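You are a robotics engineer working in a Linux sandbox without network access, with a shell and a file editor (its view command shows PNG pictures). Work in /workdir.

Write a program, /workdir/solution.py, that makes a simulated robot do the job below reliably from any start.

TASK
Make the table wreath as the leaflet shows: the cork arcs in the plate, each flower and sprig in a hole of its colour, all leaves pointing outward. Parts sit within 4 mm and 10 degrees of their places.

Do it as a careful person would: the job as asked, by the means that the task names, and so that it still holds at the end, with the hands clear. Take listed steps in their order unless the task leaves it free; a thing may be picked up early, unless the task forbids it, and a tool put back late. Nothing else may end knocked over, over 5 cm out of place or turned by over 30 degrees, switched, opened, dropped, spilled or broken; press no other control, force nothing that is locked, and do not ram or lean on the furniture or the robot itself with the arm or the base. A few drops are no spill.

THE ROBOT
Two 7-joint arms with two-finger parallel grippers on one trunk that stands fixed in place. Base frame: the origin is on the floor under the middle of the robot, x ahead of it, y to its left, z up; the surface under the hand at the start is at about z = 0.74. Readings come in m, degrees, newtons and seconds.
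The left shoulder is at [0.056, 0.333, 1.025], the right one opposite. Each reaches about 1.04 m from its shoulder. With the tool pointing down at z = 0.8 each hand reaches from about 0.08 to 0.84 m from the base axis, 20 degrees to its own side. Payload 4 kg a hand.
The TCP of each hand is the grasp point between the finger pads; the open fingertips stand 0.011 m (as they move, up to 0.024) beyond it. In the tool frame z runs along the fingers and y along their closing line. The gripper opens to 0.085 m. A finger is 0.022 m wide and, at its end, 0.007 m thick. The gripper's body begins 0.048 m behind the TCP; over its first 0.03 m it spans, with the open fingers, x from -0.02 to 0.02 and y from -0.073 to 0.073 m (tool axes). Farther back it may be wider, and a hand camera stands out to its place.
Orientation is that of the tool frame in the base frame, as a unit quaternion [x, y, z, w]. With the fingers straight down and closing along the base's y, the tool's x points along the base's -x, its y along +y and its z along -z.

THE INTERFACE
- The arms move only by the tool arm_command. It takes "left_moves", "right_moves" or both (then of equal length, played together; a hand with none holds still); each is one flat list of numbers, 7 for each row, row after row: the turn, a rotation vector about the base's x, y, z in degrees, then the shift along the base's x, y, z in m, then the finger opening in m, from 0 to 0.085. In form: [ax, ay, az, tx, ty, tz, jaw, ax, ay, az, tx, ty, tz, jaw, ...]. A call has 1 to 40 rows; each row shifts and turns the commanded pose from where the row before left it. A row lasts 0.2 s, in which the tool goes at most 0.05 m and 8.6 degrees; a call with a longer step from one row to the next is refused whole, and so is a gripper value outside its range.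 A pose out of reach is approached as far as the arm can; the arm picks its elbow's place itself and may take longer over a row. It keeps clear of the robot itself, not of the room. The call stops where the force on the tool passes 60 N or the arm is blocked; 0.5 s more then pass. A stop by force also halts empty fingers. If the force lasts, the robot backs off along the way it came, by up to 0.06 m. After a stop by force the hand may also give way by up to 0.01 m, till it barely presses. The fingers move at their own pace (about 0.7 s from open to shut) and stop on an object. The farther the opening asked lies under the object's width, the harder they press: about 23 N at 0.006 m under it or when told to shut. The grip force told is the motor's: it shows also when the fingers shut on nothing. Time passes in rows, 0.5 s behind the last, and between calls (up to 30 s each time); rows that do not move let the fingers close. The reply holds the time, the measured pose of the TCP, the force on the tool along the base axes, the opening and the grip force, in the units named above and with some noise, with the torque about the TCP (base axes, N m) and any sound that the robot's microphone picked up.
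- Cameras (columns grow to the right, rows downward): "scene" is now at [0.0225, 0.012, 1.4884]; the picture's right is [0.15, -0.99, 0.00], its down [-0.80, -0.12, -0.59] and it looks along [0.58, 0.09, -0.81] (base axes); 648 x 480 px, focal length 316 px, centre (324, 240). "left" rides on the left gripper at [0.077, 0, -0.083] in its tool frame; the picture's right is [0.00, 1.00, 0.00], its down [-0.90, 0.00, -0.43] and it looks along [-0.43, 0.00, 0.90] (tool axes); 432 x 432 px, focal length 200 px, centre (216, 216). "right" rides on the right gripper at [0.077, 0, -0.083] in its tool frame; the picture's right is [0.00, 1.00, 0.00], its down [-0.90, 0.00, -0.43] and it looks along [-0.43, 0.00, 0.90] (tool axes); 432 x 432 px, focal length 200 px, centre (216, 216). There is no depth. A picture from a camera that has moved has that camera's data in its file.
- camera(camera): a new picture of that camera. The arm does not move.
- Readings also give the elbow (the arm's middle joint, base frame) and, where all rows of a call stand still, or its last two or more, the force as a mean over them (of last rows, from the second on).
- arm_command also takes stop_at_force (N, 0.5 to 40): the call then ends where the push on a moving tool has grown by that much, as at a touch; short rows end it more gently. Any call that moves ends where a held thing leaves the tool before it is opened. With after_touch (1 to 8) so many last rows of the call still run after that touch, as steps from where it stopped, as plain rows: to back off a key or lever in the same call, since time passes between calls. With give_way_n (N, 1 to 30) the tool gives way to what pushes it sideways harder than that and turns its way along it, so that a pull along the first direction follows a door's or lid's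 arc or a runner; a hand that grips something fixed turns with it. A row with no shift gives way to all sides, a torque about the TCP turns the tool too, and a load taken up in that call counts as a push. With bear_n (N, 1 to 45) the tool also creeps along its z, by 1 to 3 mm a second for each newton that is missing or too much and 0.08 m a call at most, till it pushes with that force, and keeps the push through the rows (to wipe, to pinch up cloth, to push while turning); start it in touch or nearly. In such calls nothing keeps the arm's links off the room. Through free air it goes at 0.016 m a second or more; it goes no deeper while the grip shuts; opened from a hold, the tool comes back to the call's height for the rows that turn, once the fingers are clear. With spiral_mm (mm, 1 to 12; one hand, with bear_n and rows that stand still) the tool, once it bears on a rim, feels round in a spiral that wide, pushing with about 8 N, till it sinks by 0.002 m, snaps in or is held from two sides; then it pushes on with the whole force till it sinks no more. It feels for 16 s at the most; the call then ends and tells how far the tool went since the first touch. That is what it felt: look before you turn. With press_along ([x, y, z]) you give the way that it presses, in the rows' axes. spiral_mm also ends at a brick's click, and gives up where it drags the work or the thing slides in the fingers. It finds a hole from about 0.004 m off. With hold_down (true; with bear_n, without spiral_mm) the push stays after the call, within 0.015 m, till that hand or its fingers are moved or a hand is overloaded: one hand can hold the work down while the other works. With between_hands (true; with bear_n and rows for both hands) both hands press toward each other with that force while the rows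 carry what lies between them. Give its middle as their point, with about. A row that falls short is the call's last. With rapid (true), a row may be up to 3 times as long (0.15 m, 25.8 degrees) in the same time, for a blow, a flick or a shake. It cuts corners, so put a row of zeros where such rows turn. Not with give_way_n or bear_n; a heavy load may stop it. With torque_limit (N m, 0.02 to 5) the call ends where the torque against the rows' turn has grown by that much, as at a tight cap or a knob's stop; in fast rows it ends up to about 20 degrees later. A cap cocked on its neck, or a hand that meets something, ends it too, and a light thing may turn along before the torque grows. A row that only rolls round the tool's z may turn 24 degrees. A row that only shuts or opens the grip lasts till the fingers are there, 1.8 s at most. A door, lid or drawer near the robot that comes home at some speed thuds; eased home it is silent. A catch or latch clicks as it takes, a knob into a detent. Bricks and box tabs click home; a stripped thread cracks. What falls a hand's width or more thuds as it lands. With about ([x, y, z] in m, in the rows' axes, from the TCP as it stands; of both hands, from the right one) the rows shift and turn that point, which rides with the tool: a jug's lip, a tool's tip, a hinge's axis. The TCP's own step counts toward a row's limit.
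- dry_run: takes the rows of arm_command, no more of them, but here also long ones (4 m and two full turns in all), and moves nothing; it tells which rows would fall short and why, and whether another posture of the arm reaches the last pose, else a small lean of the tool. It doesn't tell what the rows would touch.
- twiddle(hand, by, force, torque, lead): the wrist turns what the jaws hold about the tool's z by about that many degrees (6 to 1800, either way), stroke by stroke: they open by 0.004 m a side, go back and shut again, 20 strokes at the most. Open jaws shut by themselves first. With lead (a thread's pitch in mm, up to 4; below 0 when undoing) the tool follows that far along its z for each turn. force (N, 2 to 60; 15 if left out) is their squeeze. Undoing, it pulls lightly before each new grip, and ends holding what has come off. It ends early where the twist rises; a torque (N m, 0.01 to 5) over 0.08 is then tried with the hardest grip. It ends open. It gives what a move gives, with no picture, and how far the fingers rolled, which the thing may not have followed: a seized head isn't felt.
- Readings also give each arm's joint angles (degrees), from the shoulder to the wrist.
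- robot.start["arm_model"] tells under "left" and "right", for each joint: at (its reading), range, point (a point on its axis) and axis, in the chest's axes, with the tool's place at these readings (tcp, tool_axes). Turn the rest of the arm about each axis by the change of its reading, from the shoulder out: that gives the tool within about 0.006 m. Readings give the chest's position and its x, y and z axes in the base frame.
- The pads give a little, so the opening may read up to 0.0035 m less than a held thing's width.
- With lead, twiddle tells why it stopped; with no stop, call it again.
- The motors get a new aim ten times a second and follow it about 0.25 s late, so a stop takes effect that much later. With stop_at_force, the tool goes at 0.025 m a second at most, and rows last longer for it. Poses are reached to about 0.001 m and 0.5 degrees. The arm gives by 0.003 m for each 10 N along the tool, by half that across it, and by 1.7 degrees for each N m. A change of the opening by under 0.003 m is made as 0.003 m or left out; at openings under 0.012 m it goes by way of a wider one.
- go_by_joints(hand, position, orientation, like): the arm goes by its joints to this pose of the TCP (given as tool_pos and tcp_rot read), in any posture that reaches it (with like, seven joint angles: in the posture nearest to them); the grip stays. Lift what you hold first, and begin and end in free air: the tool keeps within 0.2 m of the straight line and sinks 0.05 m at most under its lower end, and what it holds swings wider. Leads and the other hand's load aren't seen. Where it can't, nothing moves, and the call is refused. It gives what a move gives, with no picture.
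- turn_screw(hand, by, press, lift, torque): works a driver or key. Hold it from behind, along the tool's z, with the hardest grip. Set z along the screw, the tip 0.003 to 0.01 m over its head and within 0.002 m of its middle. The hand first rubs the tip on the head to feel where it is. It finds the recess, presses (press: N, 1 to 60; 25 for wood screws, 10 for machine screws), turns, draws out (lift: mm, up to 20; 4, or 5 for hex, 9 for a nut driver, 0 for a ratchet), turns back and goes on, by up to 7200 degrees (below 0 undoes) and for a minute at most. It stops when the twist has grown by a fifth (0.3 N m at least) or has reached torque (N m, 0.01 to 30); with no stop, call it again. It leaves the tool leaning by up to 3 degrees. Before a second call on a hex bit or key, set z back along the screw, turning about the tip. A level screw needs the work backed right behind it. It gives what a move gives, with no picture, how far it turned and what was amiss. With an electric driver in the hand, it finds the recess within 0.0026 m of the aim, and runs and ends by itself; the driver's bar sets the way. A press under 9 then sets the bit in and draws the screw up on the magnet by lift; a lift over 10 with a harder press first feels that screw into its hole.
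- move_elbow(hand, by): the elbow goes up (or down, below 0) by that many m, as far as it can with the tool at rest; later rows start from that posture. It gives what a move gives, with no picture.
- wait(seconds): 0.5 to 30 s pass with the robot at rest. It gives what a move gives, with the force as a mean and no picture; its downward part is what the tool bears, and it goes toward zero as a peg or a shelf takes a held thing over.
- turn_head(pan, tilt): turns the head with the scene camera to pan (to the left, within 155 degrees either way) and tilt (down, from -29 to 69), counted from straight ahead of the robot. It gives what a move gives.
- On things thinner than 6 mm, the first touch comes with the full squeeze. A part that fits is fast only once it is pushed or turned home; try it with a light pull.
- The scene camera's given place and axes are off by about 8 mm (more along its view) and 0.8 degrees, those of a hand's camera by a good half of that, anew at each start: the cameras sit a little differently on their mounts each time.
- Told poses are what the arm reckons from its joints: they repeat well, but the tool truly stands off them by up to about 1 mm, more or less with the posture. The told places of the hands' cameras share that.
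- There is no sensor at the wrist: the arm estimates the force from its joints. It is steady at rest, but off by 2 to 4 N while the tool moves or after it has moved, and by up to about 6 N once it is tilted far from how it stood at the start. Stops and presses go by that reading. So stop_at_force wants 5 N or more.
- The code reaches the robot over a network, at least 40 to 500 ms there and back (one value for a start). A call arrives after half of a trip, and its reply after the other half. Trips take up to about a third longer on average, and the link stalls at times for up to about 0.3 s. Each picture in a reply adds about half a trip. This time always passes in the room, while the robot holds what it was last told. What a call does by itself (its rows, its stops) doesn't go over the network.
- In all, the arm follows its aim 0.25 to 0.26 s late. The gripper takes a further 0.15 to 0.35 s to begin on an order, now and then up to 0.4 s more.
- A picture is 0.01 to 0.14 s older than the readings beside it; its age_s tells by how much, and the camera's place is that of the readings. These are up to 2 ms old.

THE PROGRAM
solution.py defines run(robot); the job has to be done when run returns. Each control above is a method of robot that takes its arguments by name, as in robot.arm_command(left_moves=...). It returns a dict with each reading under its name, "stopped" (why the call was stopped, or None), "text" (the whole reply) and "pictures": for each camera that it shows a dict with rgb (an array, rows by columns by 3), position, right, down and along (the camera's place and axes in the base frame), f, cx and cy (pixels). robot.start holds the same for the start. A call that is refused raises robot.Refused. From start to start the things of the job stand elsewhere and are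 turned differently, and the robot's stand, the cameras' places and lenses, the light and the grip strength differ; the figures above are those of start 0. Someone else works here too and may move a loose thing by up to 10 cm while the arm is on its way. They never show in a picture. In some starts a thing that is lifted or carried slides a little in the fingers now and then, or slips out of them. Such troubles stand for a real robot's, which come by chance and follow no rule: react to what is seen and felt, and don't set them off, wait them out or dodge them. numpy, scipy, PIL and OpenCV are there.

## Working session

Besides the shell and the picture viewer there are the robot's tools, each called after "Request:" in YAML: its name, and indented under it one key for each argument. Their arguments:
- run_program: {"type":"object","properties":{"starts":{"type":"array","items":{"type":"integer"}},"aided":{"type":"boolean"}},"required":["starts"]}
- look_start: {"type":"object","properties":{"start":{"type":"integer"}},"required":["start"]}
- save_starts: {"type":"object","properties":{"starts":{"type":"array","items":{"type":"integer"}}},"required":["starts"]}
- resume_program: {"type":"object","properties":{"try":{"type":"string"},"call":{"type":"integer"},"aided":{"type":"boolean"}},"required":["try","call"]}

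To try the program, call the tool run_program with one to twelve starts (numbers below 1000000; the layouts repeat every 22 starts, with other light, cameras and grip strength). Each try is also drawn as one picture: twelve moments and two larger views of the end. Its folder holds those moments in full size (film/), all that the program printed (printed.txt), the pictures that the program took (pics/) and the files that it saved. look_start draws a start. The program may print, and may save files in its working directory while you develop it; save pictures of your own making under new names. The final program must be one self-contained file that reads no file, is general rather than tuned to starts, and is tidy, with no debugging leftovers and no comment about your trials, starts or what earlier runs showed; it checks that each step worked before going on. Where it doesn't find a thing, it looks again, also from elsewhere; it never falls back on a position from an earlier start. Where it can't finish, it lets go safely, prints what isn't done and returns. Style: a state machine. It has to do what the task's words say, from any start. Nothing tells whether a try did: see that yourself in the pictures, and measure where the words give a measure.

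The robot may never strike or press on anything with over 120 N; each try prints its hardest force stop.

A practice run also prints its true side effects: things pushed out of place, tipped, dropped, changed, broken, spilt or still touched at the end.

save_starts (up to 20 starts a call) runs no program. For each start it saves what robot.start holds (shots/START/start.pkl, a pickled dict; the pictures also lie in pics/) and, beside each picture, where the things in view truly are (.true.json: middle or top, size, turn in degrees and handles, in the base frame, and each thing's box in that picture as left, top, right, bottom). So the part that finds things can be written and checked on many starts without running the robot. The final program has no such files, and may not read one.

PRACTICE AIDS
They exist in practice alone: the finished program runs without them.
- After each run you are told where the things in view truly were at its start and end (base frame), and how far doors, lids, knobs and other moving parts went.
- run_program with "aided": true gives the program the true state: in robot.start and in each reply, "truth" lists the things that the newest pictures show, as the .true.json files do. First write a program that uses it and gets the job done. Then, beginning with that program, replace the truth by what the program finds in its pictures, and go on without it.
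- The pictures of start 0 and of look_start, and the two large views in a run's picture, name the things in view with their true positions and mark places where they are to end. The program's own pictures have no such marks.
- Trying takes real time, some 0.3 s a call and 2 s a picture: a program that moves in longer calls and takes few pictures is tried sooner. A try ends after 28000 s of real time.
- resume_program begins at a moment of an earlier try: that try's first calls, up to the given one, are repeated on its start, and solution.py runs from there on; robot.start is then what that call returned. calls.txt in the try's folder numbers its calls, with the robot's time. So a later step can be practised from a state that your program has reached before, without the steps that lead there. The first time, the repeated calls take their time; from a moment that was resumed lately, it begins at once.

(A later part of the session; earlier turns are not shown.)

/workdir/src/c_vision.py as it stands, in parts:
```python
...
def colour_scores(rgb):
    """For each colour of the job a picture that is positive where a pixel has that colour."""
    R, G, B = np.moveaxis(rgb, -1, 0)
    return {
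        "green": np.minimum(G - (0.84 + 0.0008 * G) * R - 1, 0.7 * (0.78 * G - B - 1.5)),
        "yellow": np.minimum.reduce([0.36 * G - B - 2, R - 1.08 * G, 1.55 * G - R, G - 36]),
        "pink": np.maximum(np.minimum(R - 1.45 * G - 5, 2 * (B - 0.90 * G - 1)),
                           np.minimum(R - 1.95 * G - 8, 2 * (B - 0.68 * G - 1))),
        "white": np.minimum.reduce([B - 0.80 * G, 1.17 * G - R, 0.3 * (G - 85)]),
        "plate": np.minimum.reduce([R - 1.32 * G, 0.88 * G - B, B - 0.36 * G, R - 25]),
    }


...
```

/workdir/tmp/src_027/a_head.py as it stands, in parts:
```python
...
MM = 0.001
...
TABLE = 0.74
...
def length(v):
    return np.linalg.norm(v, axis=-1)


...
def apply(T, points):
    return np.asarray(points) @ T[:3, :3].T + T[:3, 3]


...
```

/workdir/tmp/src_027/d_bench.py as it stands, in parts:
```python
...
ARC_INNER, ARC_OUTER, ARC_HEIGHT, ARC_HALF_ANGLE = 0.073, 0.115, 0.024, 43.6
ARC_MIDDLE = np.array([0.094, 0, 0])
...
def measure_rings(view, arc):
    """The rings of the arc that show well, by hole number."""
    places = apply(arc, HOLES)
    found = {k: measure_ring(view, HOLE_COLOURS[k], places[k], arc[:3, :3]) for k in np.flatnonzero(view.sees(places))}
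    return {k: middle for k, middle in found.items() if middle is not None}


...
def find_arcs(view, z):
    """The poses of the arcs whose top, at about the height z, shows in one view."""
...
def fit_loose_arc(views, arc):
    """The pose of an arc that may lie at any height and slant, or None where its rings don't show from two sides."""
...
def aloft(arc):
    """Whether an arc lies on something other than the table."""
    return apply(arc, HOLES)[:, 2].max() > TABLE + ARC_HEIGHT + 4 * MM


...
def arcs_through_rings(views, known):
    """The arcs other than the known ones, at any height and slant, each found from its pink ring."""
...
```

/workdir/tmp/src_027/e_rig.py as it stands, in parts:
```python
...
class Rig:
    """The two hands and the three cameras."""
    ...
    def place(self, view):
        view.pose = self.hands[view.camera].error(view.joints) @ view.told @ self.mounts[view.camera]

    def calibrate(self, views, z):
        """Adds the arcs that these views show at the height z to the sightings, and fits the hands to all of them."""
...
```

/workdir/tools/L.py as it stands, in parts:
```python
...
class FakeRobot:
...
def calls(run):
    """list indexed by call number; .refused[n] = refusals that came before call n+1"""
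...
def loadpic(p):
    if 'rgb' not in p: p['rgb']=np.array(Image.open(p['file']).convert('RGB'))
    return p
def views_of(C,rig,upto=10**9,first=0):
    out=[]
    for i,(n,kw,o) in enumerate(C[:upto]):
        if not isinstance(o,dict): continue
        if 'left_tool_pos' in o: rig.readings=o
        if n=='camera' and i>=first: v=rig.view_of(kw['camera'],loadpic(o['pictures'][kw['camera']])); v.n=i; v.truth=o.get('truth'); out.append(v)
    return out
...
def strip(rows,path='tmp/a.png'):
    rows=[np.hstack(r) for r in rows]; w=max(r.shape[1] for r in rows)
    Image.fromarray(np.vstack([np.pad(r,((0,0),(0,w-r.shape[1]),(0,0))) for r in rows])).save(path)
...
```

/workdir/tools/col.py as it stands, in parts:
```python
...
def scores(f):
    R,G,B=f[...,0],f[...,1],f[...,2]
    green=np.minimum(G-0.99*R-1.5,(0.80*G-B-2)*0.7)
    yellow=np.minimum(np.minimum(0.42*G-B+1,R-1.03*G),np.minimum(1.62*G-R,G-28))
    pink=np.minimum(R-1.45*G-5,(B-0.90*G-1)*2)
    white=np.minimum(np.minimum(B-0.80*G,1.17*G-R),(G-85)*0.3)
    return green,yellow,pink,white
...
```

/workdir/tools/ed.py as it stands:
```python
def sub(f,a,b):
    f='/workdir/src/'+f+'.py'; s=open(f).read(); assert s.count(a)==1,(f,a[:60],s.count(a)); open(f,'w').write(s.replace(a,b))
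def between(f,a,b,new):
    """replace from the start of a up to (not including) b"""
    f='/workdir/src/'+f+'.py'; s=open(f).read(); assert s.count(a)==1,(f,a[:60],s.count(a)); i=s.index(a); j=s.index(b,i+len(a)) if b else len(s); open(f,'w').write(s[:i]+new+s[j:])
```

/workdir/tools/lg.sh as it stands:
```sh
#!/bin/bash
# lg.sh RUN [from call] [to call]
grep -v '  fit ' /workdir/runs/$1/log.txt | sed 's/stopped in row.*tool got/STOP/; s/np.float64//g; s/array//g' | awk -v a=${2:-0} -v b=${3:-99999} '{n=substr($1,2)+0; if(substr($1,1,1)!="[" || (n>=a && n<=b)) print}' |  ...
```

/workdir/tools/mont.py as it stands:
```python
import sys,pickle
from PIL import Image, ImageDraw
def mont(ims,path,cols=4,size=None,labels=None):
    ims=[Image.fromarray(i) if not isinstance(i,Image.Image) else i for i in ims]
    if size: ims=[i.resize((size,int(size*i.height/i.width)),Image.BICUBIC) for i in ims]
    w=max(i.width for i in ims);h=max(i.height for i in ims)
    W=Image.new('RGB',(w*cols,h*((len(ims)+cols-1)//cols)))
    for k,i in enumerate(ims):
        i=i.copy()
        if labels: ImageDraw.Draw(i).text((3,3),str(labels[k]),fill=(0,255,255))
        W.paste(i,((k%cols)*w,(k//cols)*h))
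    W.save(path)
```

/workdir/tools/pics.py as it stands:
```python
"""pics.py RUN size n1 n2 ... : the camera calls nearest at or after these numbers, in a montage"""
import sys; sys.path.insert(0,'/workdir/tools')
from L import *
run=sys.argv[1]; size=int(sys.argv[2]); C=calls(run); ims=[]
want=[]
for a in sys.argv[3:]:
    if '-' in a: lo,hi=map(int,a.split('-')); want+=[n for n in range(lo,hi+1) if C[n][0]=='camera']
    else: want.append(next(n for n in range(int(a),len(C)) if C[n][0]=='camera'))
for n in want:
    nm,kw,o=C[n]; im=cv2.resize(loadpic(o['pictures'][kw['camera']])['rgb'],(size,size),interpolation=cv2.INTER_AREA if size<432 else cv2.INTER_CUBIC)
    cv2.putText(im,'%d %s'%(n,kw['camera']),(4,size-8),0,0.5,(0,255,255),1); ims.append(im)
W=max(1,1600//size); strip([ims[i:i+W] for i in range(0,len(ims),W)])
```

Request:
run_program:
  starts: [23,27,26,29,32,36]
  aided: true

```text
start 23: the program ran to its end; ended at 4841 s after 1600 calls; force stops 0; side effects: none; picture: runs/028_start23/film.png
truly, at the start (base frame, m): wreath plate middle [0.501, -0.011, 0.748], turned 178.0 degrees; cork arc middle [0.453, 0.208, 0.752], turned -2.0 degrees; cork arc middle [0.665, 0.17, 0.752], turned 0.0 degrees; cork arc middle [0.464, -0.218, 0.752], turned 171.0 degrees; cork arc middle [0.734, -0.228, 0.752], turned 168.0 degrees; paper rose middle [0.754, 0.263, 0.765], turned 84.0 degrees; paper buttercup middle [0.497, 0.435, 0.765], turned -52.0 degrees; paper buttercup middle [0.665, 0.241, 0.765], turned 0.0 degrees; paper rose middle [0.4, 0.304, 0.765], turned -152.0 degrees; paper buttercup middle [0.734, 0.416, 0.765], turned -71.0 degrees; paper rose middle [0.599, 0.238, 0.765], turned -11.0 degrees; paper rose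 middle [0.638, 0.432, 0.765], turned 134.0 degrees; paper buttercup middle [0.696, -0.048, 0.765], turned 14.0 degrees; leaf sprig middle [0.457, -0.326, 0.768], turned 90.0 degrees; leaf sprig middle [0.532, -0.446, 0.761], turned -168.0 degrees; leaf sprig middle [0.391, -0.426, 0.761], turned 72.0 degrees
truly, at the end (base frame, m): wreath plate middle [0.501, -0.011, 0.748], turned 178.0 degrees; cork arc middle [0.453, 0.208, 0.752], turned -2.0 degrees; cork arc middle [0.665, 0.17, 0.752], turned 0.0 degrees; cork arc middle [0.464, -0.218, 0.752], turned 171.0 degrees; cork arc middle [0.734, -0.228, 0.752], turned 168.0 degrees; paper rose middle [0.754, 0.263, 0.765], turned 84.0 degrees; paper buttercup middle [0.497, 0.435, 0.765], turned -52.0 degrees; paper buttercup middle [0.665, 0.241, 0.765], turned 0.0 degrees; paper rose middle [0.4, 0.304, 0.765], turned -152.0 degrees; paper buttercup middle [0.734, 0.416, 0.765], turned -71.0 degrees; paper rose middle [0.599, 0.238, 0.765], turned -11.0 degrees; paper rose middle [0.638, 0.432, 0.765], turned 134.0 degrees; paper buttercup middle [0.696, -0.048, 0.765], turned 14.0 degrees; leaf sprig middle [0.457, -0.326, 0.768], turned 90.0 degrees; leaf sprig middle [0.532, -0.446, 0.761], turned -168.0 degrees; leaf sprig middle [0.391, -0.426, 0.761], turned 72.0 degrees
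[41] fetch_arc: the arc is not where it was | [82] fetch_arc: the arc is not where it was | [123] fetch_arc: the arc is not where it was | [164] fetch_arc: the arc is not where it was | [205] fetch_arc: the arc is not where it was | [246] fetch_arc: the arc is not where it was | ...40... | [1599] fetch_arc: the arc is not where it was | limit real 4222

start 27: the program ran to its end; ended at 2502 s after 1065 calls; force stops 0; side effects: none; picture: runs/028_start27/film.png
truly, at the start (base frame, m): wreath plate middle [0.416, 0.132, 0.748], turned -90.0 degrees; cork arc middle [0.228, 0.133, 0.752], turned 91.0 degrees; cork arc middle [0.525, 0.309, 0.752], turned -1.0 degrees; cork arc middle [0.321, -0.074, 0.752], turned -169.0 degrees; cork arc middle [0.546, -0.061, 0.752], turned 177.0 degrees; paper rose middle [0.247, 0.504, 0.765], turned -177.0 degrees; paper buttercup middle [0.383, 0.506, 0.771], turned 114.0 degrees; paper buttercup middle [0.601, 0.448, 0.765], turned -157.0 degrees; paper rose middle [0.39, 0.334, 0.765], turned 29.0 degrees; paper buttercup middle [0.253, 0.578, 0.765], turned 164.0 degrees; paper rose middle [0.297, 0.353, 0.765], turned -160.0 degrees; paper rose middle [0.596, 0.556, 0.765], turned 1.0 degrees; paper buttercup middle [0.441, 0.581, 0.765], turned 88.0 degrees; leaf sprig middle [0.272, -0.15, 0.762], turned 14.0 degrees; leaf sprig middle [0.382, -0.295, 0.761], turned 74.0 degrees; leaf sprig middle [0.238, -0.274, 0.761], turned 91.0 degrees
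truly, at the end (base frame, m): wreath plate middle [0.416, 0.132, 0.748], turned -90.0 degrees; cork arc middle [0.356, 0.071, 0.76], turned 136.0 degrees; cork arc middle [0.354, 0.191, 0.76], turned 46.0 degrees; cork arc middle [0.475, 0.192, 0.76], turned -45.0 degrees; cork arc middle [0.476, 0.071, 0.76], turned -135.0 degrees; paper rose middle [0.468, 0.053, 0.778], turned 50.0 degrees; paper buttercup middle [0.509, 0.113, 0.778], turned -7.0 degrees; paper buttercup middle [0.433, 0.225, 0.778], turned -165.0 degrees; paper rose middle [0.493, 0.185, 0.778], turned -36.0 degrees; paper buttercup middle [0.322, 0.15, 0.778], turned 14.0 degrees; paper rose middle [0.362, 0.209, 0.778], turned -147.0 degrees; paper rose middle [0.337, 0.078, 0.778], turned -95.0 degrees; paper buttercup middle [0.398, 0.039, 0.778], turned 29.0 degrees; leaf sprig middle [0.441, 0.011, 0.775], turned -77.0 degrees; leaf sprig middle [0.295, 0.106, 0.775], turned -167.0 degrees; leaf sprig middle [0.519, 0.064, 0.775], turned -32.0 degrees
[52] seat_arc: the thing has left the fingers | [133] fetch_arc: the fingers did not get round the arc | [220] fetch_arc: no way to take an arc | [249] seat_arc: the plate is not to be seen | [572] fetch_part: the thing has left the fingers | [621] fetch_part: the thing has left the fingers | ...7... | [621] fetch_part: the thing has left the fingers | [1064] The wreath is made. real 2071

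start 26: the program ran to its end; ended at 2102 s after 965 calls; force stops 0; side effects: none; picture: runs/028_start26/film.png
truly, at the start (base frame, m): wreath plate middle [0.473, -0.032, 0.748], turned 1.0 degrees; cork arc middle [0.428, 0.142, 0.752], turned 0.0 degrees; cork arc middle [0.692, 0.174, 0.752], turned -3.0 degrees; cork arc middle [0.403, -0.222, 0.752], turned 176.0 degrees; cork arc middle [0.604, -0.216, 0.752], turned -173.0 degrees; paper rose middle [0.408, 0.356, 0.771], turned 90.0 degrees; paper buttercup middle [0.346, 0.428, 0.765], turned 138.0 degrees; paper buttercup middle [0.781, 0.419, 0.765], turned 169.0 degrees; paper rose middle [0.436, 0.433, 0.765], turned 20.0 degrees; paper buttercup middle [0.556, 0.165, 0.765], turned -37.0 degrees; paper rose middle [0.346, 0.3, 0.765], turned 174.0 degrees; paper rose middle [0.595, 0.426, 0.765], turned 109.0 degrees; paper buttercup middle [0.8, 0.287, 0.765], turned 44.0 degrees; leaf sprig middle [0.329, -0.331, 0.761], turned -63.0 degrees; leaf sprig middle [0.34, -0.467, 0.761], turned -73.0 degrees; leaf sprig middle [0.516, -0.31, 0.753], turned 17.0 degrees
truly, at the end (base frame, m): wreath plate middle [0.473, -0.032, 0.748], turned 1.0 degrees; cork arc middle [0.532, 0.029, 0.76], turned -44.0 degrees; cork arc middle [0.411, 0.026, 0.76], turned 46.0 degrees; cork arc middle [0.415, -0.094, 0.76], turned 136.0 degrees; cork arc middle [0.535, -0.092, 0.76], turned -134.0 degrees; paper rose middle [0.527, -0.111, 0.778], turned -97.0 degrees; paper buttercup middle [0.38, -0.016, 0.778], turned 27.0 degrees; paper buttercup middle [0.457, -0.126, 0.778], turned 116.0 degrees; paper rose middle [0.55, 0.021, 0.778], turned -81.0 degrees; paper buttercup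 middle [0.489, 0.06, 0.778], turned 40.0 degrees; paper rose middle [0.419, 0.044, 0.778], turned 72.0 degrees; paper rose middle [0.396, -0.087, 0.778], turned 50.0 degrees; paper buttercup middle [0.566, -0.05, 0.778], turned -44.0 degrees; leaf sprig middle [0.5, -0.153, 0.775], turned -77.0 degrees; leaf sprig middle [0.594, -0.006, 0.775], turned 14.0 degrees; leaf sprig middle [0.445, 0.088, 0.775], turned 104.0 degrees
[223] fetch_part: the thing has left the fingers | [636] HEARD: thud | [645] inspect: the thing has left the fingers | [963] The wreath is made. real 1810

start 29: the program ran to its end; ended at 2234 s after 870 calls; force stops 0; side effects: none; picture: runs/028_start29/film.png
truly, at the start (base frame, m): wreath plate middle [0.555, 0.127, 0.748], turned -88.0 degrees; cork arc middle [0.425, 0.32, 0.752], turned 0.0 degrees; cork arc middle [0.617, 0.327, 0.752], turned -167.0 degrees; cork arc middle [0.402, -0.072, 0.752], turned 178.0 degrees; cork arc middle [0.627, -0.055, 0.752], turned -178.0 degrees; paper rose middle [0.349, 0.55, 0.765], turned -156.0 degrees; paper buttercup middle [0.384, 0.231, 0.765], turned 68.0 degrees; paper buttercup middle [0.355, 0.398, 0.765], turned -21.0 degrees; paper rose middle [0.414, 0.588, 0.765], turned 176.0 degrees; paper buttercup middle [0.501, 0.548, 0.765], turned -3.0 degrees; paper rose middle [0.621, 0.588, 0.765], turned 138.0 degrees; paper rose middle [0.707, 0.51, 0.765], turned 163.0 degrees; paper buttercup middle [0.81, 0.4, 0.765], turned 82.0 degrees; leaf sprig middle [0.321, -0.32, 0.761], turned -86.0 degrees; leaf sprig middle [0.766, -0.206, 0.761], turned -105.0 degrees; leaf sprig middle [0.482, -0.176, 0.768], turned 90.0 degrees
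truly, at the end (base frame, m): wreath plate middle [0.555, 0.127, 0.748], turned -88.0 degrees; cork arc middle [0.612, 0.189, 0.76], turned -42.0 degrees; cork arc middle [0.618, 0.069, 0.76], turned -132.0 degrees; cork arc middle [0.498, 0.063, 0.76], turned 138.0 degrees; cork arc middle [0.491, 0.184, 0.76], turned 47.0 degrees; paper rose middle [0.48, 0.07, 0.778], turned 155.0 degrees; paper buttercup middle [0.569, 0.218, 0.778], turned 114.0 degrees; paper buttercup middle [0.648, 0.113, 0.778], turned -136.0 degrees; paper rose middle [0.611, 0.05, 0.778], turned 1.0 degrees; paper buttercup middle [0.541, 0.033, 0.778], turned -103.0 degrees; paper rose middle [0.499, 0.202, 0.778], turned 51.0 degrees; paper rose middle [0.63, 0.182, 0.778], turned 84.0 degrees; paper buttercup middle [0.461, 0.14, 0.778], turned -12.0 degrees; leaf sprig middle [0.437, 0.094, 0.776], turned -162.0 degrees; leaf sprig middle [0.524, 0.246, 0.775], turned 105.0 degrees; leaf sprig middle [0.619, 0.231, 0.775], turned 59.0 degrees
[99] fetch_arc: the fingers did not get round the arc | [867] The wreath is made. real 1780

start 32: the program ran to its end; ended at 2351 s after 969 calls; force stops 0; side effects: none; picture: runs/028_start32/film.png
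truly, at the start (base frame, m): wreath plate middle [0.584, 0.076, 0.748], turned -87.0 degrees; cork arc middle [0.473, 0.266, 0.752], turned -6.0 degrees; cork arc middle [0.688, 0.262, 0.752], turned 5.0 degrees; cork arc middle [0.479, -0.122, 0.752], turned -179.0 degrees; cork arc middle [0.68, -0.107, 0.752], turned -2.0 degrees; paper rose middle [0.409, 0.534, 0.765], turned -156.0 degrees; paper buttercup middle [0.833, 0.424, 0.765], turned -88.0 degrees; paper buttercup middle [0.713, 0.524, 0.765], turned -176.0 degrees; paper rose middle [0.875, 0.29, 0.765], turned -164.0 degrees; paper buttercup middle [0.493, 0.528, 0.765], turned 15.0 degrees; paper rose middle [0.591, 0.535, 0.765], turned 136.0 degrees; paper rose middle [0.397, 0.403, 0.765], turned -78.0 degrees; paper buttercup middle [0.69, 0.375, 0.771], turned -86.0 degrees; leaf sprig middle [0.409, 0.052, 0.761], turned 98.0 degrees; leaf sprig middle [0.41, -0.393, 0.761], turned -1.0 degrees; leaf sprig middle [0.532, -0.226, 0.768], turned 90.0 degrees
truly, at the end (base frame, m): wreath plate middle [0.584, 0.077, 0.748], turned -87.0 degrees; cork arc middle [0.642, 0.14, 0.76], turned -42.0 degrees; cork arc middle [0.649, 0.02, 0.76], turned -131.0 degrees; cork arc middle [0.521, 0.133, 0.76], turned 48.0 degrees; cork arc middle [0.529, 0.013, 0.76], turned 138.0 degrees; paper rose middle [0.642, 0.002, 0.778], turned -164.0 degrees; paper buttercup middle [0.679, 0.064, 0.778], turned 177.0 degrees; paper buttercup middle [0.572, -0.017, 0.778], turned 148.0 degrees; paper rose middle [0.66, 0.133, 0.778], turned 170.0 degrees; paper buttercup middle [0.492, 0.09, 0.778], turned -96.0 degrees; paper rose middle [0.51, 0.02, 0.778], turned 78.0 degrees; paper rose middle [0.528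, 0.152, 0.778], turned 179.0 degrees; paper buttercup middle [0.598, 0.171, 0.778], turned -28.0 degrees; leaf sprig middle [0.693, 0.016, 0.775], turned -26.0 degrees; leaf sprig middle [0.466, 0.044, 0.775], turned -162.0 degrees; leaf sprig middle [0.523, -0.03, 0.775], turned -120.0 degrees
[74] fetch_arc: the thing has left the fingers | [226] fetch_part: the thing has left the fingers | [862] plant: the buttercup has slid in the fingers | [966] The wreath is made. real 1962

start 36: the program ran to its end; ended at 2170 s after 877 calls; force stops 0; side effects: none; picture: runs/028_start36/film.png
truly, at the start (base frame, m): wreath plate middle [0.516, -0.036, 0.748], turned 2.0 degrees; cork arc middle [0.455, 0.148, 0.752], turned -2.0 degrees; cork arc middle [0.744, 0.12, 0.752], turned -78.0 degrees; cork arc middle [0.45, -0.217, 0.752], turned 179.0 degrees; cork arc middle [0.649, -0.216, 0.752], turned 179.0 degrees; paper rose middle [0.403, 0.433, 0.765], turned 128.0 degrees; paper buttercup middle [0.578, 0.199, 0.765], turned 120.0 degrees; paper buttercup middle [0.441, 0.23, 0.765], turned 78.0 degrees; paper rose middle [0.866, 0.296, 0.765], turned 64.0 degrees; paper buttercup middle [0.386, 0.349, 0.765], turned -55.0 degrees; paper rose middle [0.624, 0.431, 0.765], turned -133.0 degrees; paper rose middle [0.502, 0.44, 0.765], turned 121.0 degrees; paper buttercup middle [0.763, 0.386, 0.765], turned -68.0 degrees; leaf sprig middle [0.485, -0.282, 0.761], turned 174.0 degrees; leaf sprig middle [0.474, -0.443, 0.761], turned -172.0 degrees; leaf sprig middle [0.551, -0.31, 0.768], turned 93.0 degrees
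truly, at the end (base frame, m): wreath plate middle [0.516, -0.036, 0.748], turned 2.0 degrees; cork arc middle [0.575, 0.025, 0.76], turned -43.0 degrees; cork arc middle [0.454, 0.021, 0.76], turned 47.0 degrees; cork arc middle [0.457, -0.099, 0.76], turned 136.0 degrees; cork arc middle [0.578, -0.096, 0.76], turned -134.0 degrees; paper rose middle [0.57, -0.114, 0.778], turned 36.0 degrees; paper buttercup middle [0.533, 0.055, 0.778], turned -174.0 degrees; paper buttercup middle [0.423, -0.022, 0.778], turned 40.0 degrees; paper rose middle [0.439, -0.092, 0.778], turned 37.0 degrees; paper buttercup middle [0.5, -0.13, 0.778], turned -76.0 degrees; paper rose middle [0.461, 0.039, 0.778], turned 84.0 degrees; paper rose middle [0.594, 0.017, 0.778], turned 125.0 degrees; paper buttercup middle [0.609, -0.054, 0.778], turned -150.0 degrees; leaf sprig middle [0.488, 0.083, 0.775], turned 104.0 degrees; leaf sprig middle [0.396, -0.066, 0.775], turned -162.0 degrees; leaf sprig middle [0.543, -0.158, 0.775], turned -77.0 degrees
[70] fetch_arc: the fingers did not get round the arc | [875] The wreath is made. real 1749
```

```bash
cd /workdir; python3 - <<'E'
import sys; sys.path.insert(0,'tools')
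from L import *
for run,n in (('028_start36',70),('028_start29',99),('028_start27',133),('027_start22',73),('027_start27',70)):
    C=calls(run); print(run)
    for i in range(n-4,n+1):
        name,kw,o=C[i]
        h='left' if 'left_moves' in kw or kw.get('hand')=='left' or kw.get('camera')=='left' else 'right'
        print(' ',i,name,h,len(kw.get(h+'_moves',[]))//7,kw.get('stop_at_force'),o[h+'_tool_pos'],o[h+'_wrist_force'],o[h+'_opening'],(o['stopped'] or '')[:80],np.round(o[h+'_joint angles']))
E
W=170 tools/lg.sh 028_start27 30 260 | grep -v 'shift\|File\|^  \| fit \|lead\|\] [a-z_]*$\|yaws\|aside'
```

```text
028_start36
  66 go_by_joints right 0 None [0.4488, -0.228, 0.8524] [0.7, 0.1, -1.7] 0.0574  [-11.  33. -37. 110.  27.  46. -42.]
[32 t63 r121]   survey [0.4154 0.1315] 0.3999999999999986 4 2 [7, 4, 4]
[32 t63 r127]   arc plan [0.5, 0.5, 0.2, 1.2]
[39 t117 r156]   mount left [-0.8 -0.1 -1.1]  False
[49 t134 r166]   gripped arc 0.0429 40.8 [ 0.1 -0.1 -0.3]
[51 t137 r169]   STOPPED go_by_joints stopped (left hand): the held thing left the tool; the commanded pose is now the measured 
[51 t137 r169] trying another way: the left arm found no way
[52 t139 r170] seat_arc: the thing has left the fingers
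[85 t211 r271]   survey [0.4152 0.1322] 0.3999999999999986 4 2 [7, 4, 4]
[85 t211 r275]   arc plan [inf, 0.6, 0.6, 1.3]
[91 t256 r295]   mount right [ 6.3 -2.8  0.2]  False
[98 t273 r304]   gripped arc 0.0433 40.3 [-0.3 -0.  -0.3]
[101 t278 r310]   arc in hand [-1.6  0.9  3.7] [0.  0.1 1.3]
[108 t288 r317]   arc over 4.6 STOP
[110 t289 r318]   arc in hand [ 2.2 -0.  -0.5] [-0.1 -0.   0.7]
[116 t297 r324]   arc over -0.6 None
[120 t303 r328]   arc seated [1.  1.5 1.  1.5]
[120 t303 r329]   arc plan [inf, 1.1, 2.1]
[127 t329 r345]   mount left [-0.9  0.2 -1.3]  False
[133 t341 r351] fetch_arc: the fingers did not get round the arc
[165 t409 r430]   survey [0.4148 0.1316] 0.23913153682662217 3 2 [8, 4, 4]
[165 t409 r432]   arc plan [12.0, 0.8, 1.8]
[172 t462 r459]   mount left [-1.   0.3 -1.2]  False
[182 t486 r470]   gripped arc 0.0433 40.0 [-0.4  0.  -0.3]
[185 t493 r477]   arc in hand [-1.   0.2  0.8] [-0.   0.2 -0.1]
[189 t501 r482]   arc over -1.1 None
[193 t506 r485]   arc seated [ 1.5 -0.3  1.2 -0.3]
[193 t506 r487]   arc plan [11.2, 0.6]
[200 t533 r505]   mount right [ 6.3 -2.3 -0.2]  False
[207 t550 r512]   gripped arc 0.0429 40.7 [ 0.4 -0.1  0.1]
[210 t556 r518]   arc in hand [ 0.6 -1.2  0.3] [-0.   0.1  0.1]
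[216 t566 r525]   arc over -0.7 None
[220 t571 r529]   arc seated [ 0.8 -0.7  1.6 -0.7]
[220 t571 r531]   arc plan [inf]
[220 t571 r531] fetch_arc: no way to take an arc
[220 t571 r534]   arc plan [10.6]
[227 t592 r547]   mount left [-1.   0.4 -1.3]  False
[237 t612 r559]   gripped arc 0.0433 40.6 [-0.2  0.4 -0.2]
[241 t619 r564]   arc in hand [ 0.3 -0.6  0.4] [-0.  -0.1  0. ]
[249 t640 r583] seat_arc: the plate is not to be seen
[252 t648 r590]   arc in hand [ 0.4 -1.3  0.3] [0.  3.1 0.9]
[259 t658 r597]   arc over 4.9 STOPTraceback (most recent call last):
  File "<stdin>", line 8, in <module>
KeyError: 'right_tool_pos'
```

```bash
cd /workdir && W=170 tools/lg.sh 028_start23 0 130 | grep -v 'shift\|File\|^  \| fit \|lead\|\] [a-z_]*$\|yaws\|aside'; python3 tools/pics.py 028_start23 432 18-41
```

```text
[32 t63 r147]   survey [ 0.4994 -0.01  ] -2.3999999999999773 4 1 [8, 4, 4]
[32 t63 r150]   arc plan [0.6]
[38 t107 r173]   mount right [0. 0. 0.] aloft [-0.4  0.1 -9.1 -0.8 -0.8 -8.5 -1.  -1.5 -6.7 -0.2 -1.7  0.3]
[41 t118 r178] fetch_arc: the arc is not where it was
[73 t187 r307]   survey [ 0.4995 -0.0102] -1.800000000000011 4 2 [8, 4, 4]
[73 t187 r310]   arc plan [0.9]
[79 t238 r335]   mount right [0. 0. 0.] aloft [ 3.4 -4.9 -8.2  3.6 -4.4 -8.8  3.8 -4.  -9.3  3.6 -3.5 -9.2]
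[82 t243 r337] fetch_arc: the arc is not where it was
[114 t310 r432]   survey [ 0.4993 -0.0105] -1.8000000000000105 4 2 [8, 4, 4]
[114 t310 r434]   arc plan [0.4]
[120 t354 r456]   mount right [0. 0. 0.] aloft [-3.3 -0.2 -8.7 -3.4 -0.5 -9.4 -3.4 -0.7 -9.6 -3.3 -0.8 -7.4]
[123 t365 r461] fetch_arc: the arc is not where it was
Traceback (most recent call last):
KeyError: 'call limit'
```

View /workdir/tmp/a.png

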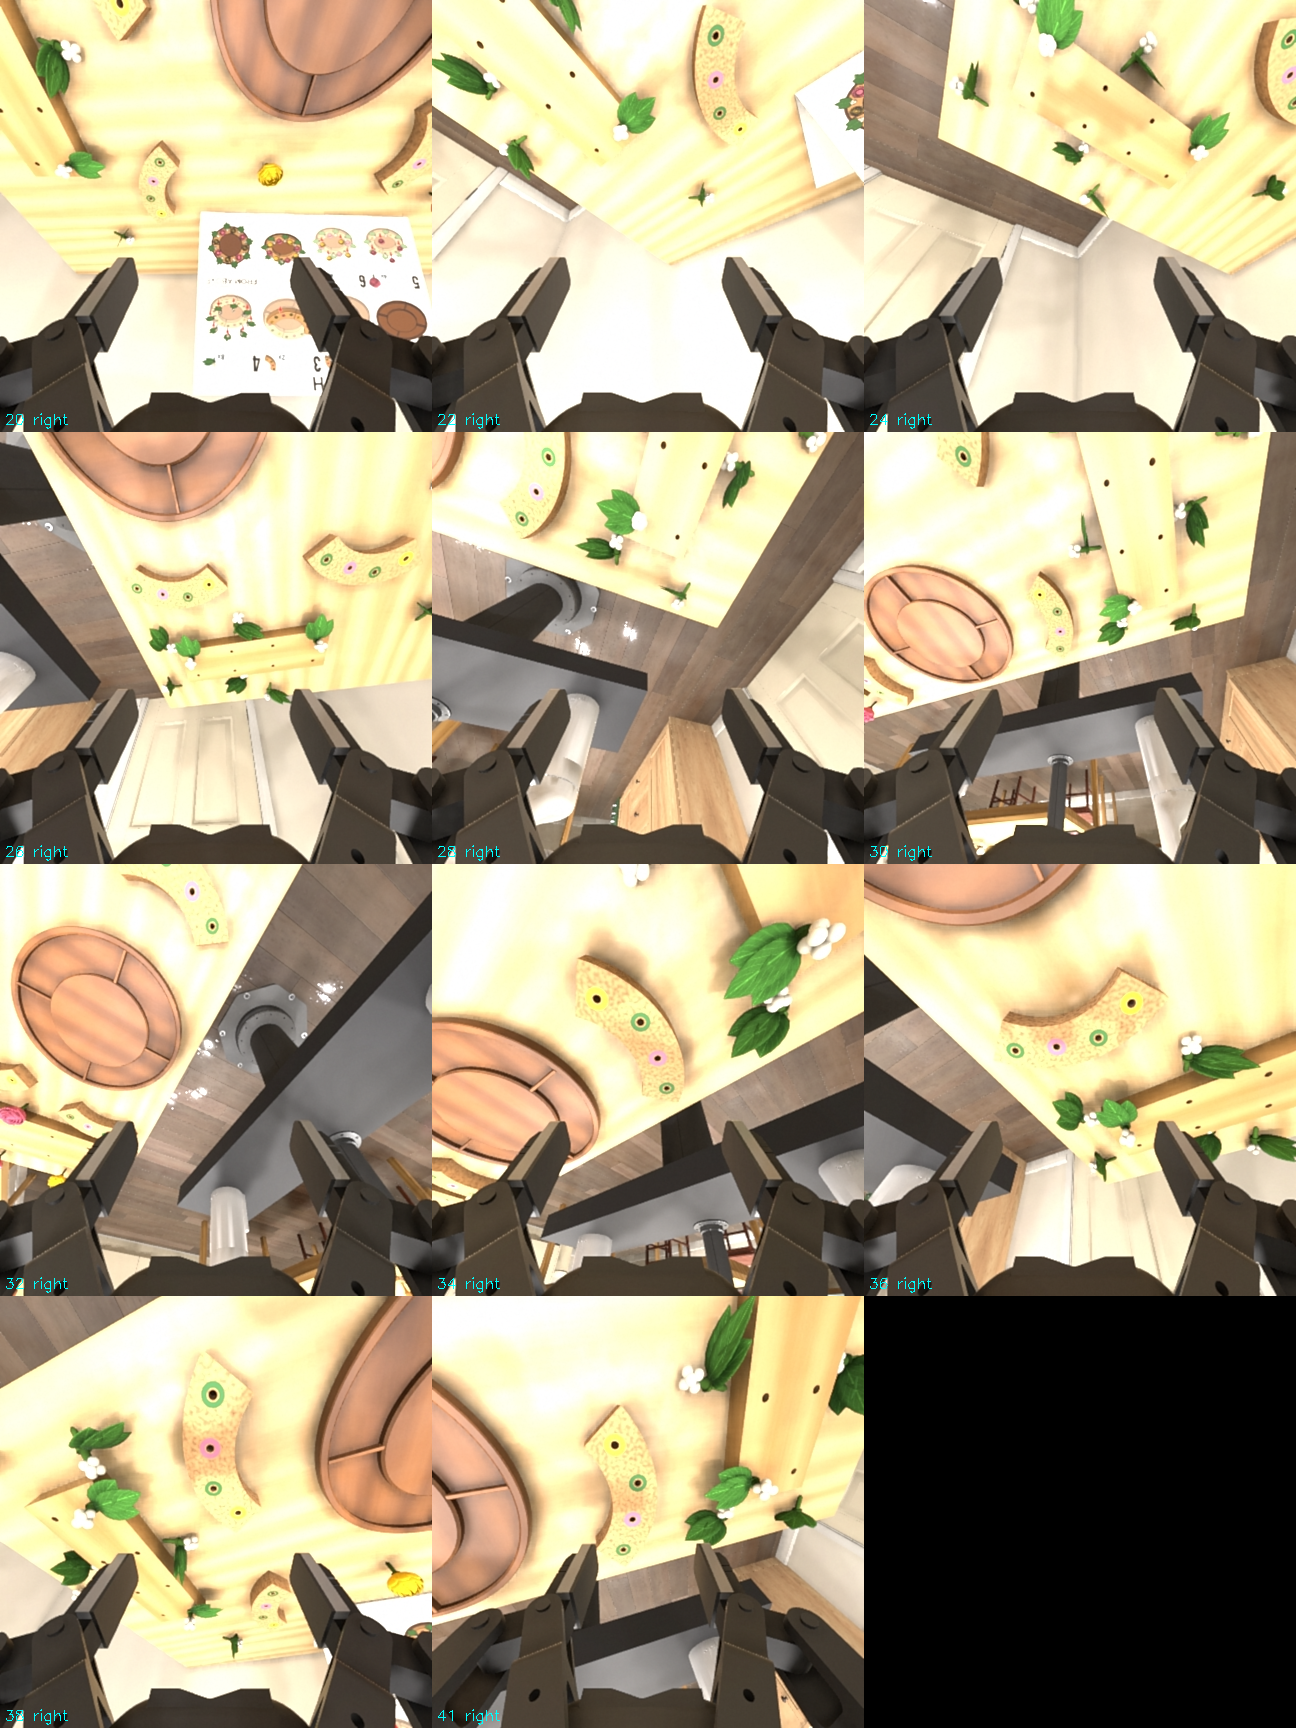

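```bash
cd /workdir && python3 - <<'E'
import sys; sys.path.insert(0,'tools')
from L import *
for run,n in (('028_start36',70),('028_start29',99),('028_start27',133),('027_start22',73),('027_start27',70)):
    C=calls(run); print(run)
    for i in range(n-4,n+1):
        name,kw,o=C[i]
        if name=='camera': print(' ',i,'camera'); continue
        h='left' if 'left_moves' in kw or kw.get('hand')=='left' else 'right'
        print(' ',i,name,h,len(kw.get(h+'_moves',[]))//7,kw.get('stop_at_force'),o[h+'_tool_pos'],o[h+'_wrist_force'],o[h+'_opening'],(o['stopped'] or '')[:80],np.round(o[h+'_joint angles']))
C=calls('028_start23')
for n,pts in ((22,[(284,79),(284,73),(279,79),(289,79),(283,28),(307,129)]),(26,[(350,129),(345,135),(355,135)]),(34,[(224,188),(218,194),(230,194),(165,128)]),(38,[(210,143),(202,152),(218,152)]),(32,[(12,251),(55,316)]),(20,[(270,174),(265,170),(275,178)])):
    im=loadpic(C[n][2]['pictures']['right'])['rgb']; print(n,[im[y,x].tolist() for x,y in pts])
E
```

```text
028_start36
  66 go_by_joints right 0 None [0.4488, -0.228, 0.8524] [0.7, 0.1, -1.7] 0.0574  [-11.  33. -37. 110.  27.  46. -42.]
  67 camera
  68 arm_command right 2 None [0.451, -0.2274, 0.8107] [1.2, 1.1, -1.3] 0.0574  [ -8.  37. -32. 112.  31.  39. -45.]
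  69 arm_command right 8 9 [0.4515, -0.2286, 0.7839] [-0.6, -1.2, 1.3] 0.0578 stopped in row 8 (right hand): the force on the tool changed by as much as was a [ -6.  40. -29. 113.  33.  35. -47.]
  70 arm_command right 4 None [0.4508, -0.2284, 0.8425] [2.0, 0.0, -2.0] 0.0574  [-10.  34. -34. 111.  27.  44. -42.]
028_start29
  95 go_by_joints left 0 None [0.4015, -0.0812, 0.8518] [-0.6, 0.6, -0.4] 0.0567  [ 32.  46. -34.  83.  28.  59. -70.]
  96 camera
  97 arm_command left 2 None [0.4017, -0.0828, 0.8095] [1.0, -0.3, 0.4] 0.0567  [ 33.  50. -32.  85.  29.  54. -71.]
  98 arm_command left 8 9 [0.4017, -0.0833, 0.7829] [-0.6, 0.4, 1.1] 0.0567 stopped in row 8 (left hand): the force on the tool changed by as much as was as [ 33.  52. -30.  86.  30.  50. -72.]
  99 arm_command left 4 None [0.4017, -0.0824, 0.8413] [0.8, 0.4, -1.7] 0.0567  [ 32.  46. -32.  84.  27.  57. -69.]
028_start27
  129 go_by_joints left 0 None [0.3453, -0.0758, 0.8521] [0.5, -0.1, -0.5] 0.0573  [ 31.  44. -39.  92.  32.  56.  74.]
  130 camera
  131 arm_command left 2 None [0.3432, -0.0768, 0.8093] [-0.8, -0.1, -0.7] 0.0573  [ 33.  47. -37.  94.  34.  51.  71.]
  132 arm_command left 8 9 [0.3436, -0.0766, 0.7832] [0.4, 2.2, 0.7] 0.0573 stopped in row 8 (left hand): the force on the tool changed by as much as was as [ 34.  49. -35.  95.  36.  47.  70.]
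  133 arm_command left 4 None [0.3434, -0.0767, 0.8415] [0.4, -0.1, -1.3] 0.0573  [ 32.  44. -38.  92.  32.  55.  73.]
027_start22
  69 go_by_joints right 0 None [0.5694, -0.0833, 0.8523] [-0.1, -1.0, 0.3] 0.0573  [  9.  50. -33.  75.  28.  64. -50.]
  70 camera
  71 arm_command right 2 None [0.5707, -0.0841, 0.81] [1.3, -1.9, 2.1] 0.0573  [  9.  53. -31.  77.  29.  58. -52.]
  72 arm_command right 8 9 [0.5707, -0.0835, 0.7826] [1.4, -1.7, 2.9] 0.0573 stopped in row 8 (right hand): the force on the tool changed by as much as was a [ 10.  55. -30.  78.  30.  55. -52.]
  73 arm_command right 4 None [0.5698, -0.0844, 0.8407] [1.6, -1.9, -1.3] 0.0573  [ 10.  50. -31.  76.  27.  61. -50.]
027_start27
  66 go_by_joints left 0 None [0.3229, -0.0839, 0.852] [-0.6, -0.2, -0.7] 0.0569  [ 33.  44. -41.  93.  33.  56.  84.]
  67 camera
  68 arm_command left 2 None [0.321, -0.0836, 0.8097] [0.1, 0.3, -0.1] 0.0569  [ 35.  47. -38.  95.  36.  51.  81.]
  69 arm_command left 8 9 [0.3223, -0.0853, 0.7815] [0.5, -0.2, 2.5] 0.0538 stopped in row 8 (left hand): the force on the tool changed by as much as was as [ 35.  49. -36.  97.  38.  46.  79.]
  70 arm_command left 4 None [0.321, -0.0827, 0.8409] [-1.0, -0.5, 0.4] 0.0573  [ 33.  44. -40.  94.  34.  55.  83.]
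22 [[59, 32, 11], [254, 190, 221], [255, 198, 212], [253, 191, 214], [132, 188, 114], [94, 65, 10]]
26 [[255, 239, 200], [250, 205, 219], [251, 210, 214]]
34 [[253, 183, 207], [252, 187, 213], [255, 197, 201], [255, 254, 120]]
38 [[253, 166, 184], [254, 162, 189], [253, 162, 187]]
32 [[245, 125, 151], [255, 254, 65]]
20 [[252, 230, 46], [255, 247, 60], [191, 147, 17]]
```

```bash
cd /workdir && python3 - <<'E'
import sys; sys.path.insert(0,'tools')
from L import *
for run,n in (('028_start36',70),('028_start29',99),('028_start27',133),('027_start22',73),('027_start27',70)):
    C=calls(run); print(run); p=None
    h='left' if 'left_moves' in C[n][1] else 'right'; tool=np.array(C[n-1][2][h+'_tool_pos']); last=None
    for i in range(n-12,n+40):
        T=[t for t in C[i][2].get('truth') or [] if 'cork' in t['name'] and length((t['centre']-tool)[:2])<0.07]
        if T and (T[0]['centre'],T[0]['yaw'])!=last: last=(T[0]['centre'],T[0]['yaw']); print('  ',i,last,'tool',tool)
E
python3 tools/pics.py 028_start36 432 60-68; cp tmp/a.png tmp/b.png
```

```text
028_start36
   58 ([0.45, -0.217, 0.752], 179.0) tool [ 0.4515 -0.2286  0.7839]
   68 ([0.466, -0.217, 0.752], 177.0) tool [ 0.4515 -0.2286  0.7839]
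   69 ([0.48, -0.218, 0.752], 175.0) tool [ 0.4515 -0.2286  0.7839]
028_start29
   87 ([0.402, -0.072, 0.752], 178.0) tool [ 0.4017 -0.0833  0.7829]
   97 ([0.403, -0.086, 0.752], 178.0) tool [ 0.4017 -0.0833  0.7829]
   98 ([0.406, -0.123, 0.752], -179.0) tool [ 0.4017 -0.0833  0.7829]
028_start27
   121 ([0.321, -0.074, 0.752], -169.0) tool [ 0.3436 -0.0766  0.7832]
   131 ([0.339, -0.075, 0.752], -168.0) tool [ 0.3436 -0.0766  0.7832]
   132 ([0.396, -0.078, 0.752], -171.0) tool [ 0.3436 -0.0766  0.7832]
   133 ([0.396, -0.078, 0.752], -170.0) tool [ 0.3436 -0.0766  0.7832]
027_start22
   61 ([0.572, -0.075, 0.752], 174.0) tool [ 0.5707 -0.0835  0.7826]
   71 ([0.614, -0.08, 0.752], 171.0) tool [ 0.5707 -0.0835  0.7826]
   72 ([0.625, -0.081, 0.752], 171.0) tool [ 0.5707 -0.0835  0.7826]
027_start27
   58 ([0.321, -0.074, 0.752], -169.0) tool [ 0.3223 -0.0853  0.7815]
   68 ([0.366, -0.078, 0.752], -170.0) tool [ 0.3223 -0.0853  0.7815]
   69 ([0.375, -0.08, 0.753], -170.0) tool [ 0.3223 -0.0853  0.7815]
   70 ([0.376, -0.079, 0.752], -170.0) tool [ 0.3223 -0.0853  0.7815]
```

```bash
cd /workdir && python3 - <<'E'
import sys; sys.path.insert(0,'tools')
from ed import *
sub('c_vision','''    R, G, B = np.moveaxis(rgb, -1, 0)
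    return {
        "green": np.minimum(G - (0.84 + 0.0008 * G) * R - 1, 0.7 * (0.78 * G - B - 1.5)),
        "yellow": np.minimum.reduce([0.36 * G - B - 2, R - 1.08 * G, 1.55 * G - R, G - 36]),
        "pink": np.maximum(np.minimum(R - 1.45 * G - 5, 2 * (B - 0.90 * G - 1)),
''','''    R, G, B = np.moveaxis(rgb, -1, 0)
    glare = np.clip(R - 235, 0, 20) / 20  # 1 where red is so bright that it is cut off
    return {
        "green": np.minimum(G - (0.84 + 0.0008 * G) * R - 1, 0.7 * (0.78 * G - B - 1.5)),
        "yellow": np.minimum.reduce([0.36 * G - B - 2, R - (1.08 - 0.12 * glare) * G, 1.55 * G - R, G - 36]),
        "pink": np.maximum(np.minimum(R - (1.45 - 0.3 * glare) * G - 5, 2 * (B - 0.90 * G - 1)),
''')
E
cat > tmp/over.py <<'E'
import sys,time; sys.path.insert(0,'tools')
from L import *
C=calls('028_start23'); rig=Rig(FakeRobot(C[0][2])); print(rig.gains)
vs=[v for v in views_of(C,rig,42,1) if v.camera!='scene']
print([(v.n,len(find_arcs(v,TABLE+ARC_HEIGHT))) for v in vs])
rig.calibrate(vs[:14],TABLE+ARC_HEIGHT); print({k:(m[:3,3]/MM).round(1) for k,m in rig.mounts.items()})
rows=[]
for v in vs[7:]:
    o=(v.rgb.clip(0,255)//3).astype(np.uint8)
    for n,col in (('white',(220,220,255)),('pink',(255,0,128)),('yellow',(255,255,0)),('green',(0,255,0))): o[v.scores[n]>0]=col
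    rows.append(o[:300])
strip([rows[:4],rows[4:8],rows[8:]])
E
python3 tmp/over.py
```

```text
{'scene': array([0.9865, 1.    , 0.9862]), 'left': array([0.9543, 1.    , 1.0014]), 'right': array([1.03, 1.  , 0.96])}
[(5, 2), (7, 0), (9, 0), (11, 2), (13, 1), (15, 2), (17, 0), (20, 1), (22, 1), (24, 0), (26, 1), (28, 0), (30, 1), (32, 0), (34, 0), (36, 0), (38, 0), (41, 0)]
{'scene': array([0., 0., 0.]), 'left': array([ 6.3, -1.8, -1. ]), 'right': array([ 2.8, -0.1,  8.4])}
```

View /workdir/tmp/a.png

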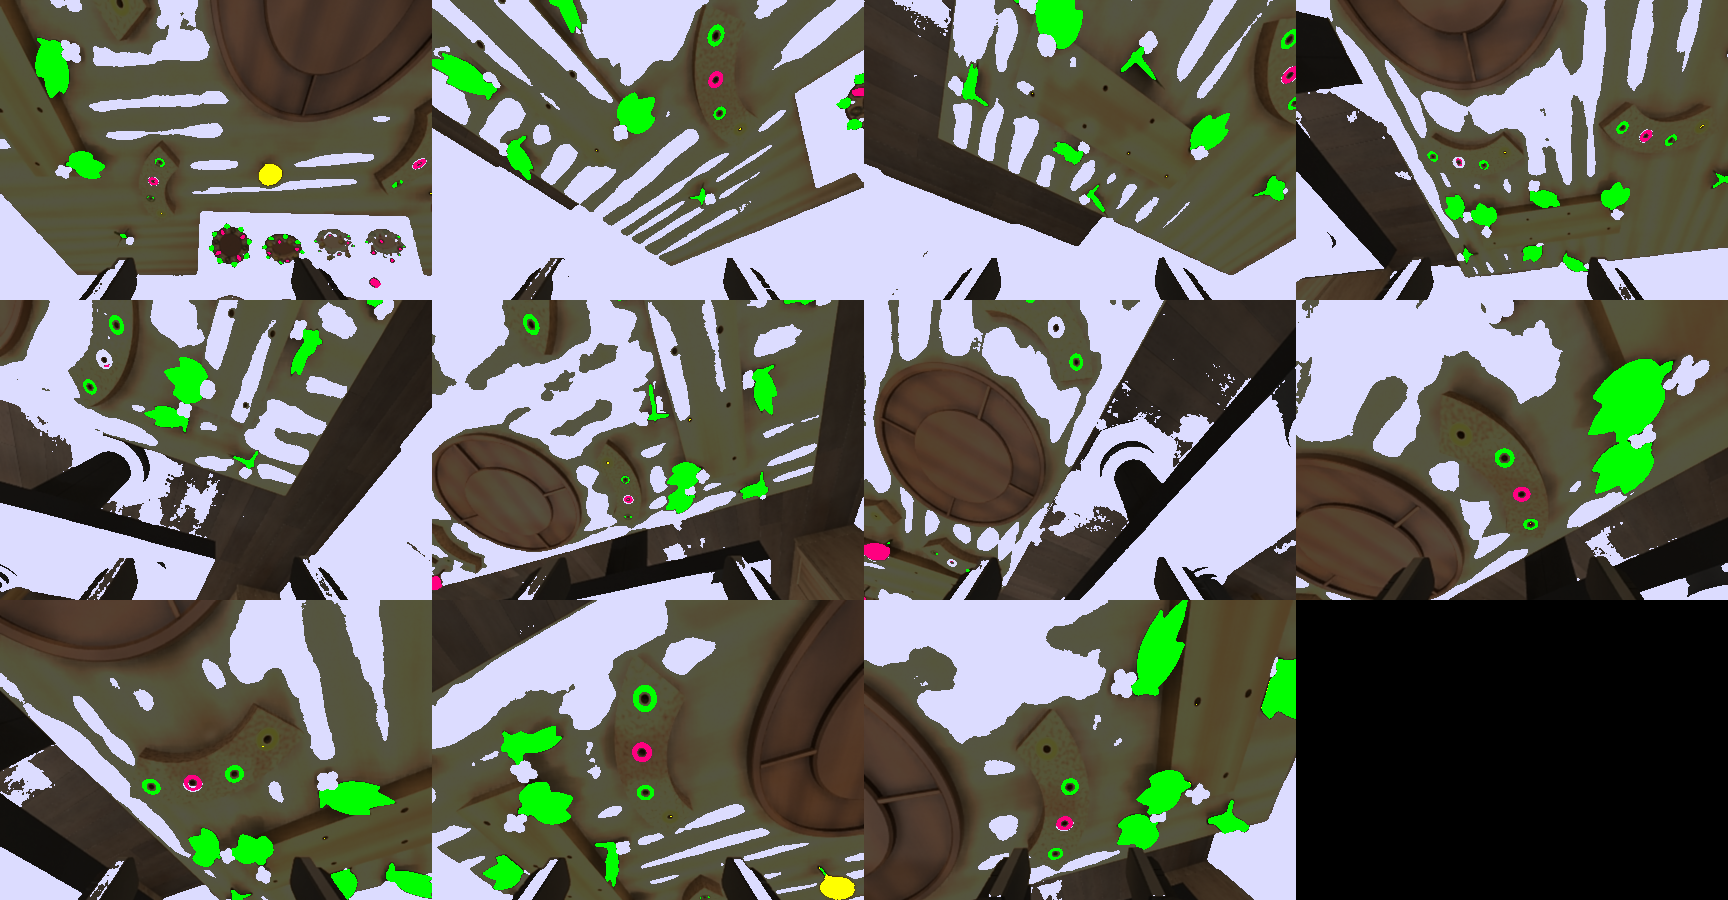

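```bash
cd /workdir && cat >> tmp/over.py <<'E'
for v in vs: rig.place(v)
print([(v.n,[len(measure_rings(v,a)) for a in find_arcs(v,TABLE+ARC_HEIGHT)]) for v in vs])
rig.calibrate(vs[14:17],TABLE+ARC_HEIGHT); print({k:(m[:3,3]/MM).round(1) for k,m in rig.mounts.items()})
for v in vs: rig.place(v)
print([(v.n,[len(measure_rings(v,a)) for a in find_arcs(v,TABLE+ARC_HEIGHT)]) for v in vs])
for a in arcs_through_rings(vs[:14],[]): print(apply(a,ARC_MIDDLE),aloft(a))
print(fit_loose_arc(vs[14:17],find_arcs(vs[16],TABLE+ARC_HEIGHT)[0]))
E
python3 tmp/over.py
```

```text
{'scene': array([0.9865, 1.    , 0.9862]), 'left': array([0.9543, 1.    , 1.0014]), 'right': array([1.03, 1.  , 0.96])}
[(5, 2), (7, 0), (9, 0), (11, 2), (13, 1), (15, 2), (17, 0), (20, 1), (22, 1), (24, 0), (26, 1), (28, 0), (30, 1), (32, 0), (34, 0), (36, 0), (38, 0), (41, 0)]
{'scene': array([0., 0., 0.]), 'left': array([ 6.3, -1.8, -1. ]), 'right': array([ 2.8, -0.1,  8.4])}
[(5, [4, 3]), (7, []), (9, []), (11, [4, 4]), (13, [3]), (15, [3, 3]), (17, []), (20, [4]), (22, [4]), (24, []), (26, [4]), (28, []), (30, [4]), (32, []), (34, [4]), (36, [4]), (38, [4, 4]), (41, [4])]
{'scene': array([0., 0., 0.]), 'left': array([ 6.4, -1.8, -1.1]), 'right': array([ 1.9, -0.2,  9.3])}
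[(5, [4, 3]), (7, []), (9, []), (11, [4, 4]), (13, [3]), (15, [3, 3]), (17, []), (20, [4]), (22, [4]), (24, []), (26, [4]), (28, []), (30, [4]), (32, []), (34, [4]), (36, [4]), (38, [4, 4]), (41, [4])]
[0.6623 0.1779 0.764 ] False
[ 0.7289 -0.2383  0.764 ] False
[0.452  0.2155 0.764 ] False
[ 0.46   -0.2288  0.764 ] False
[[-0.1581  0.9874  0.      0.4751]
 [-0.9874 -0.1581  0.     -0.1357]
 [ 0.      0.      1.      0.764 ]
 [ 0.      0.      0.      1.    ]]
```

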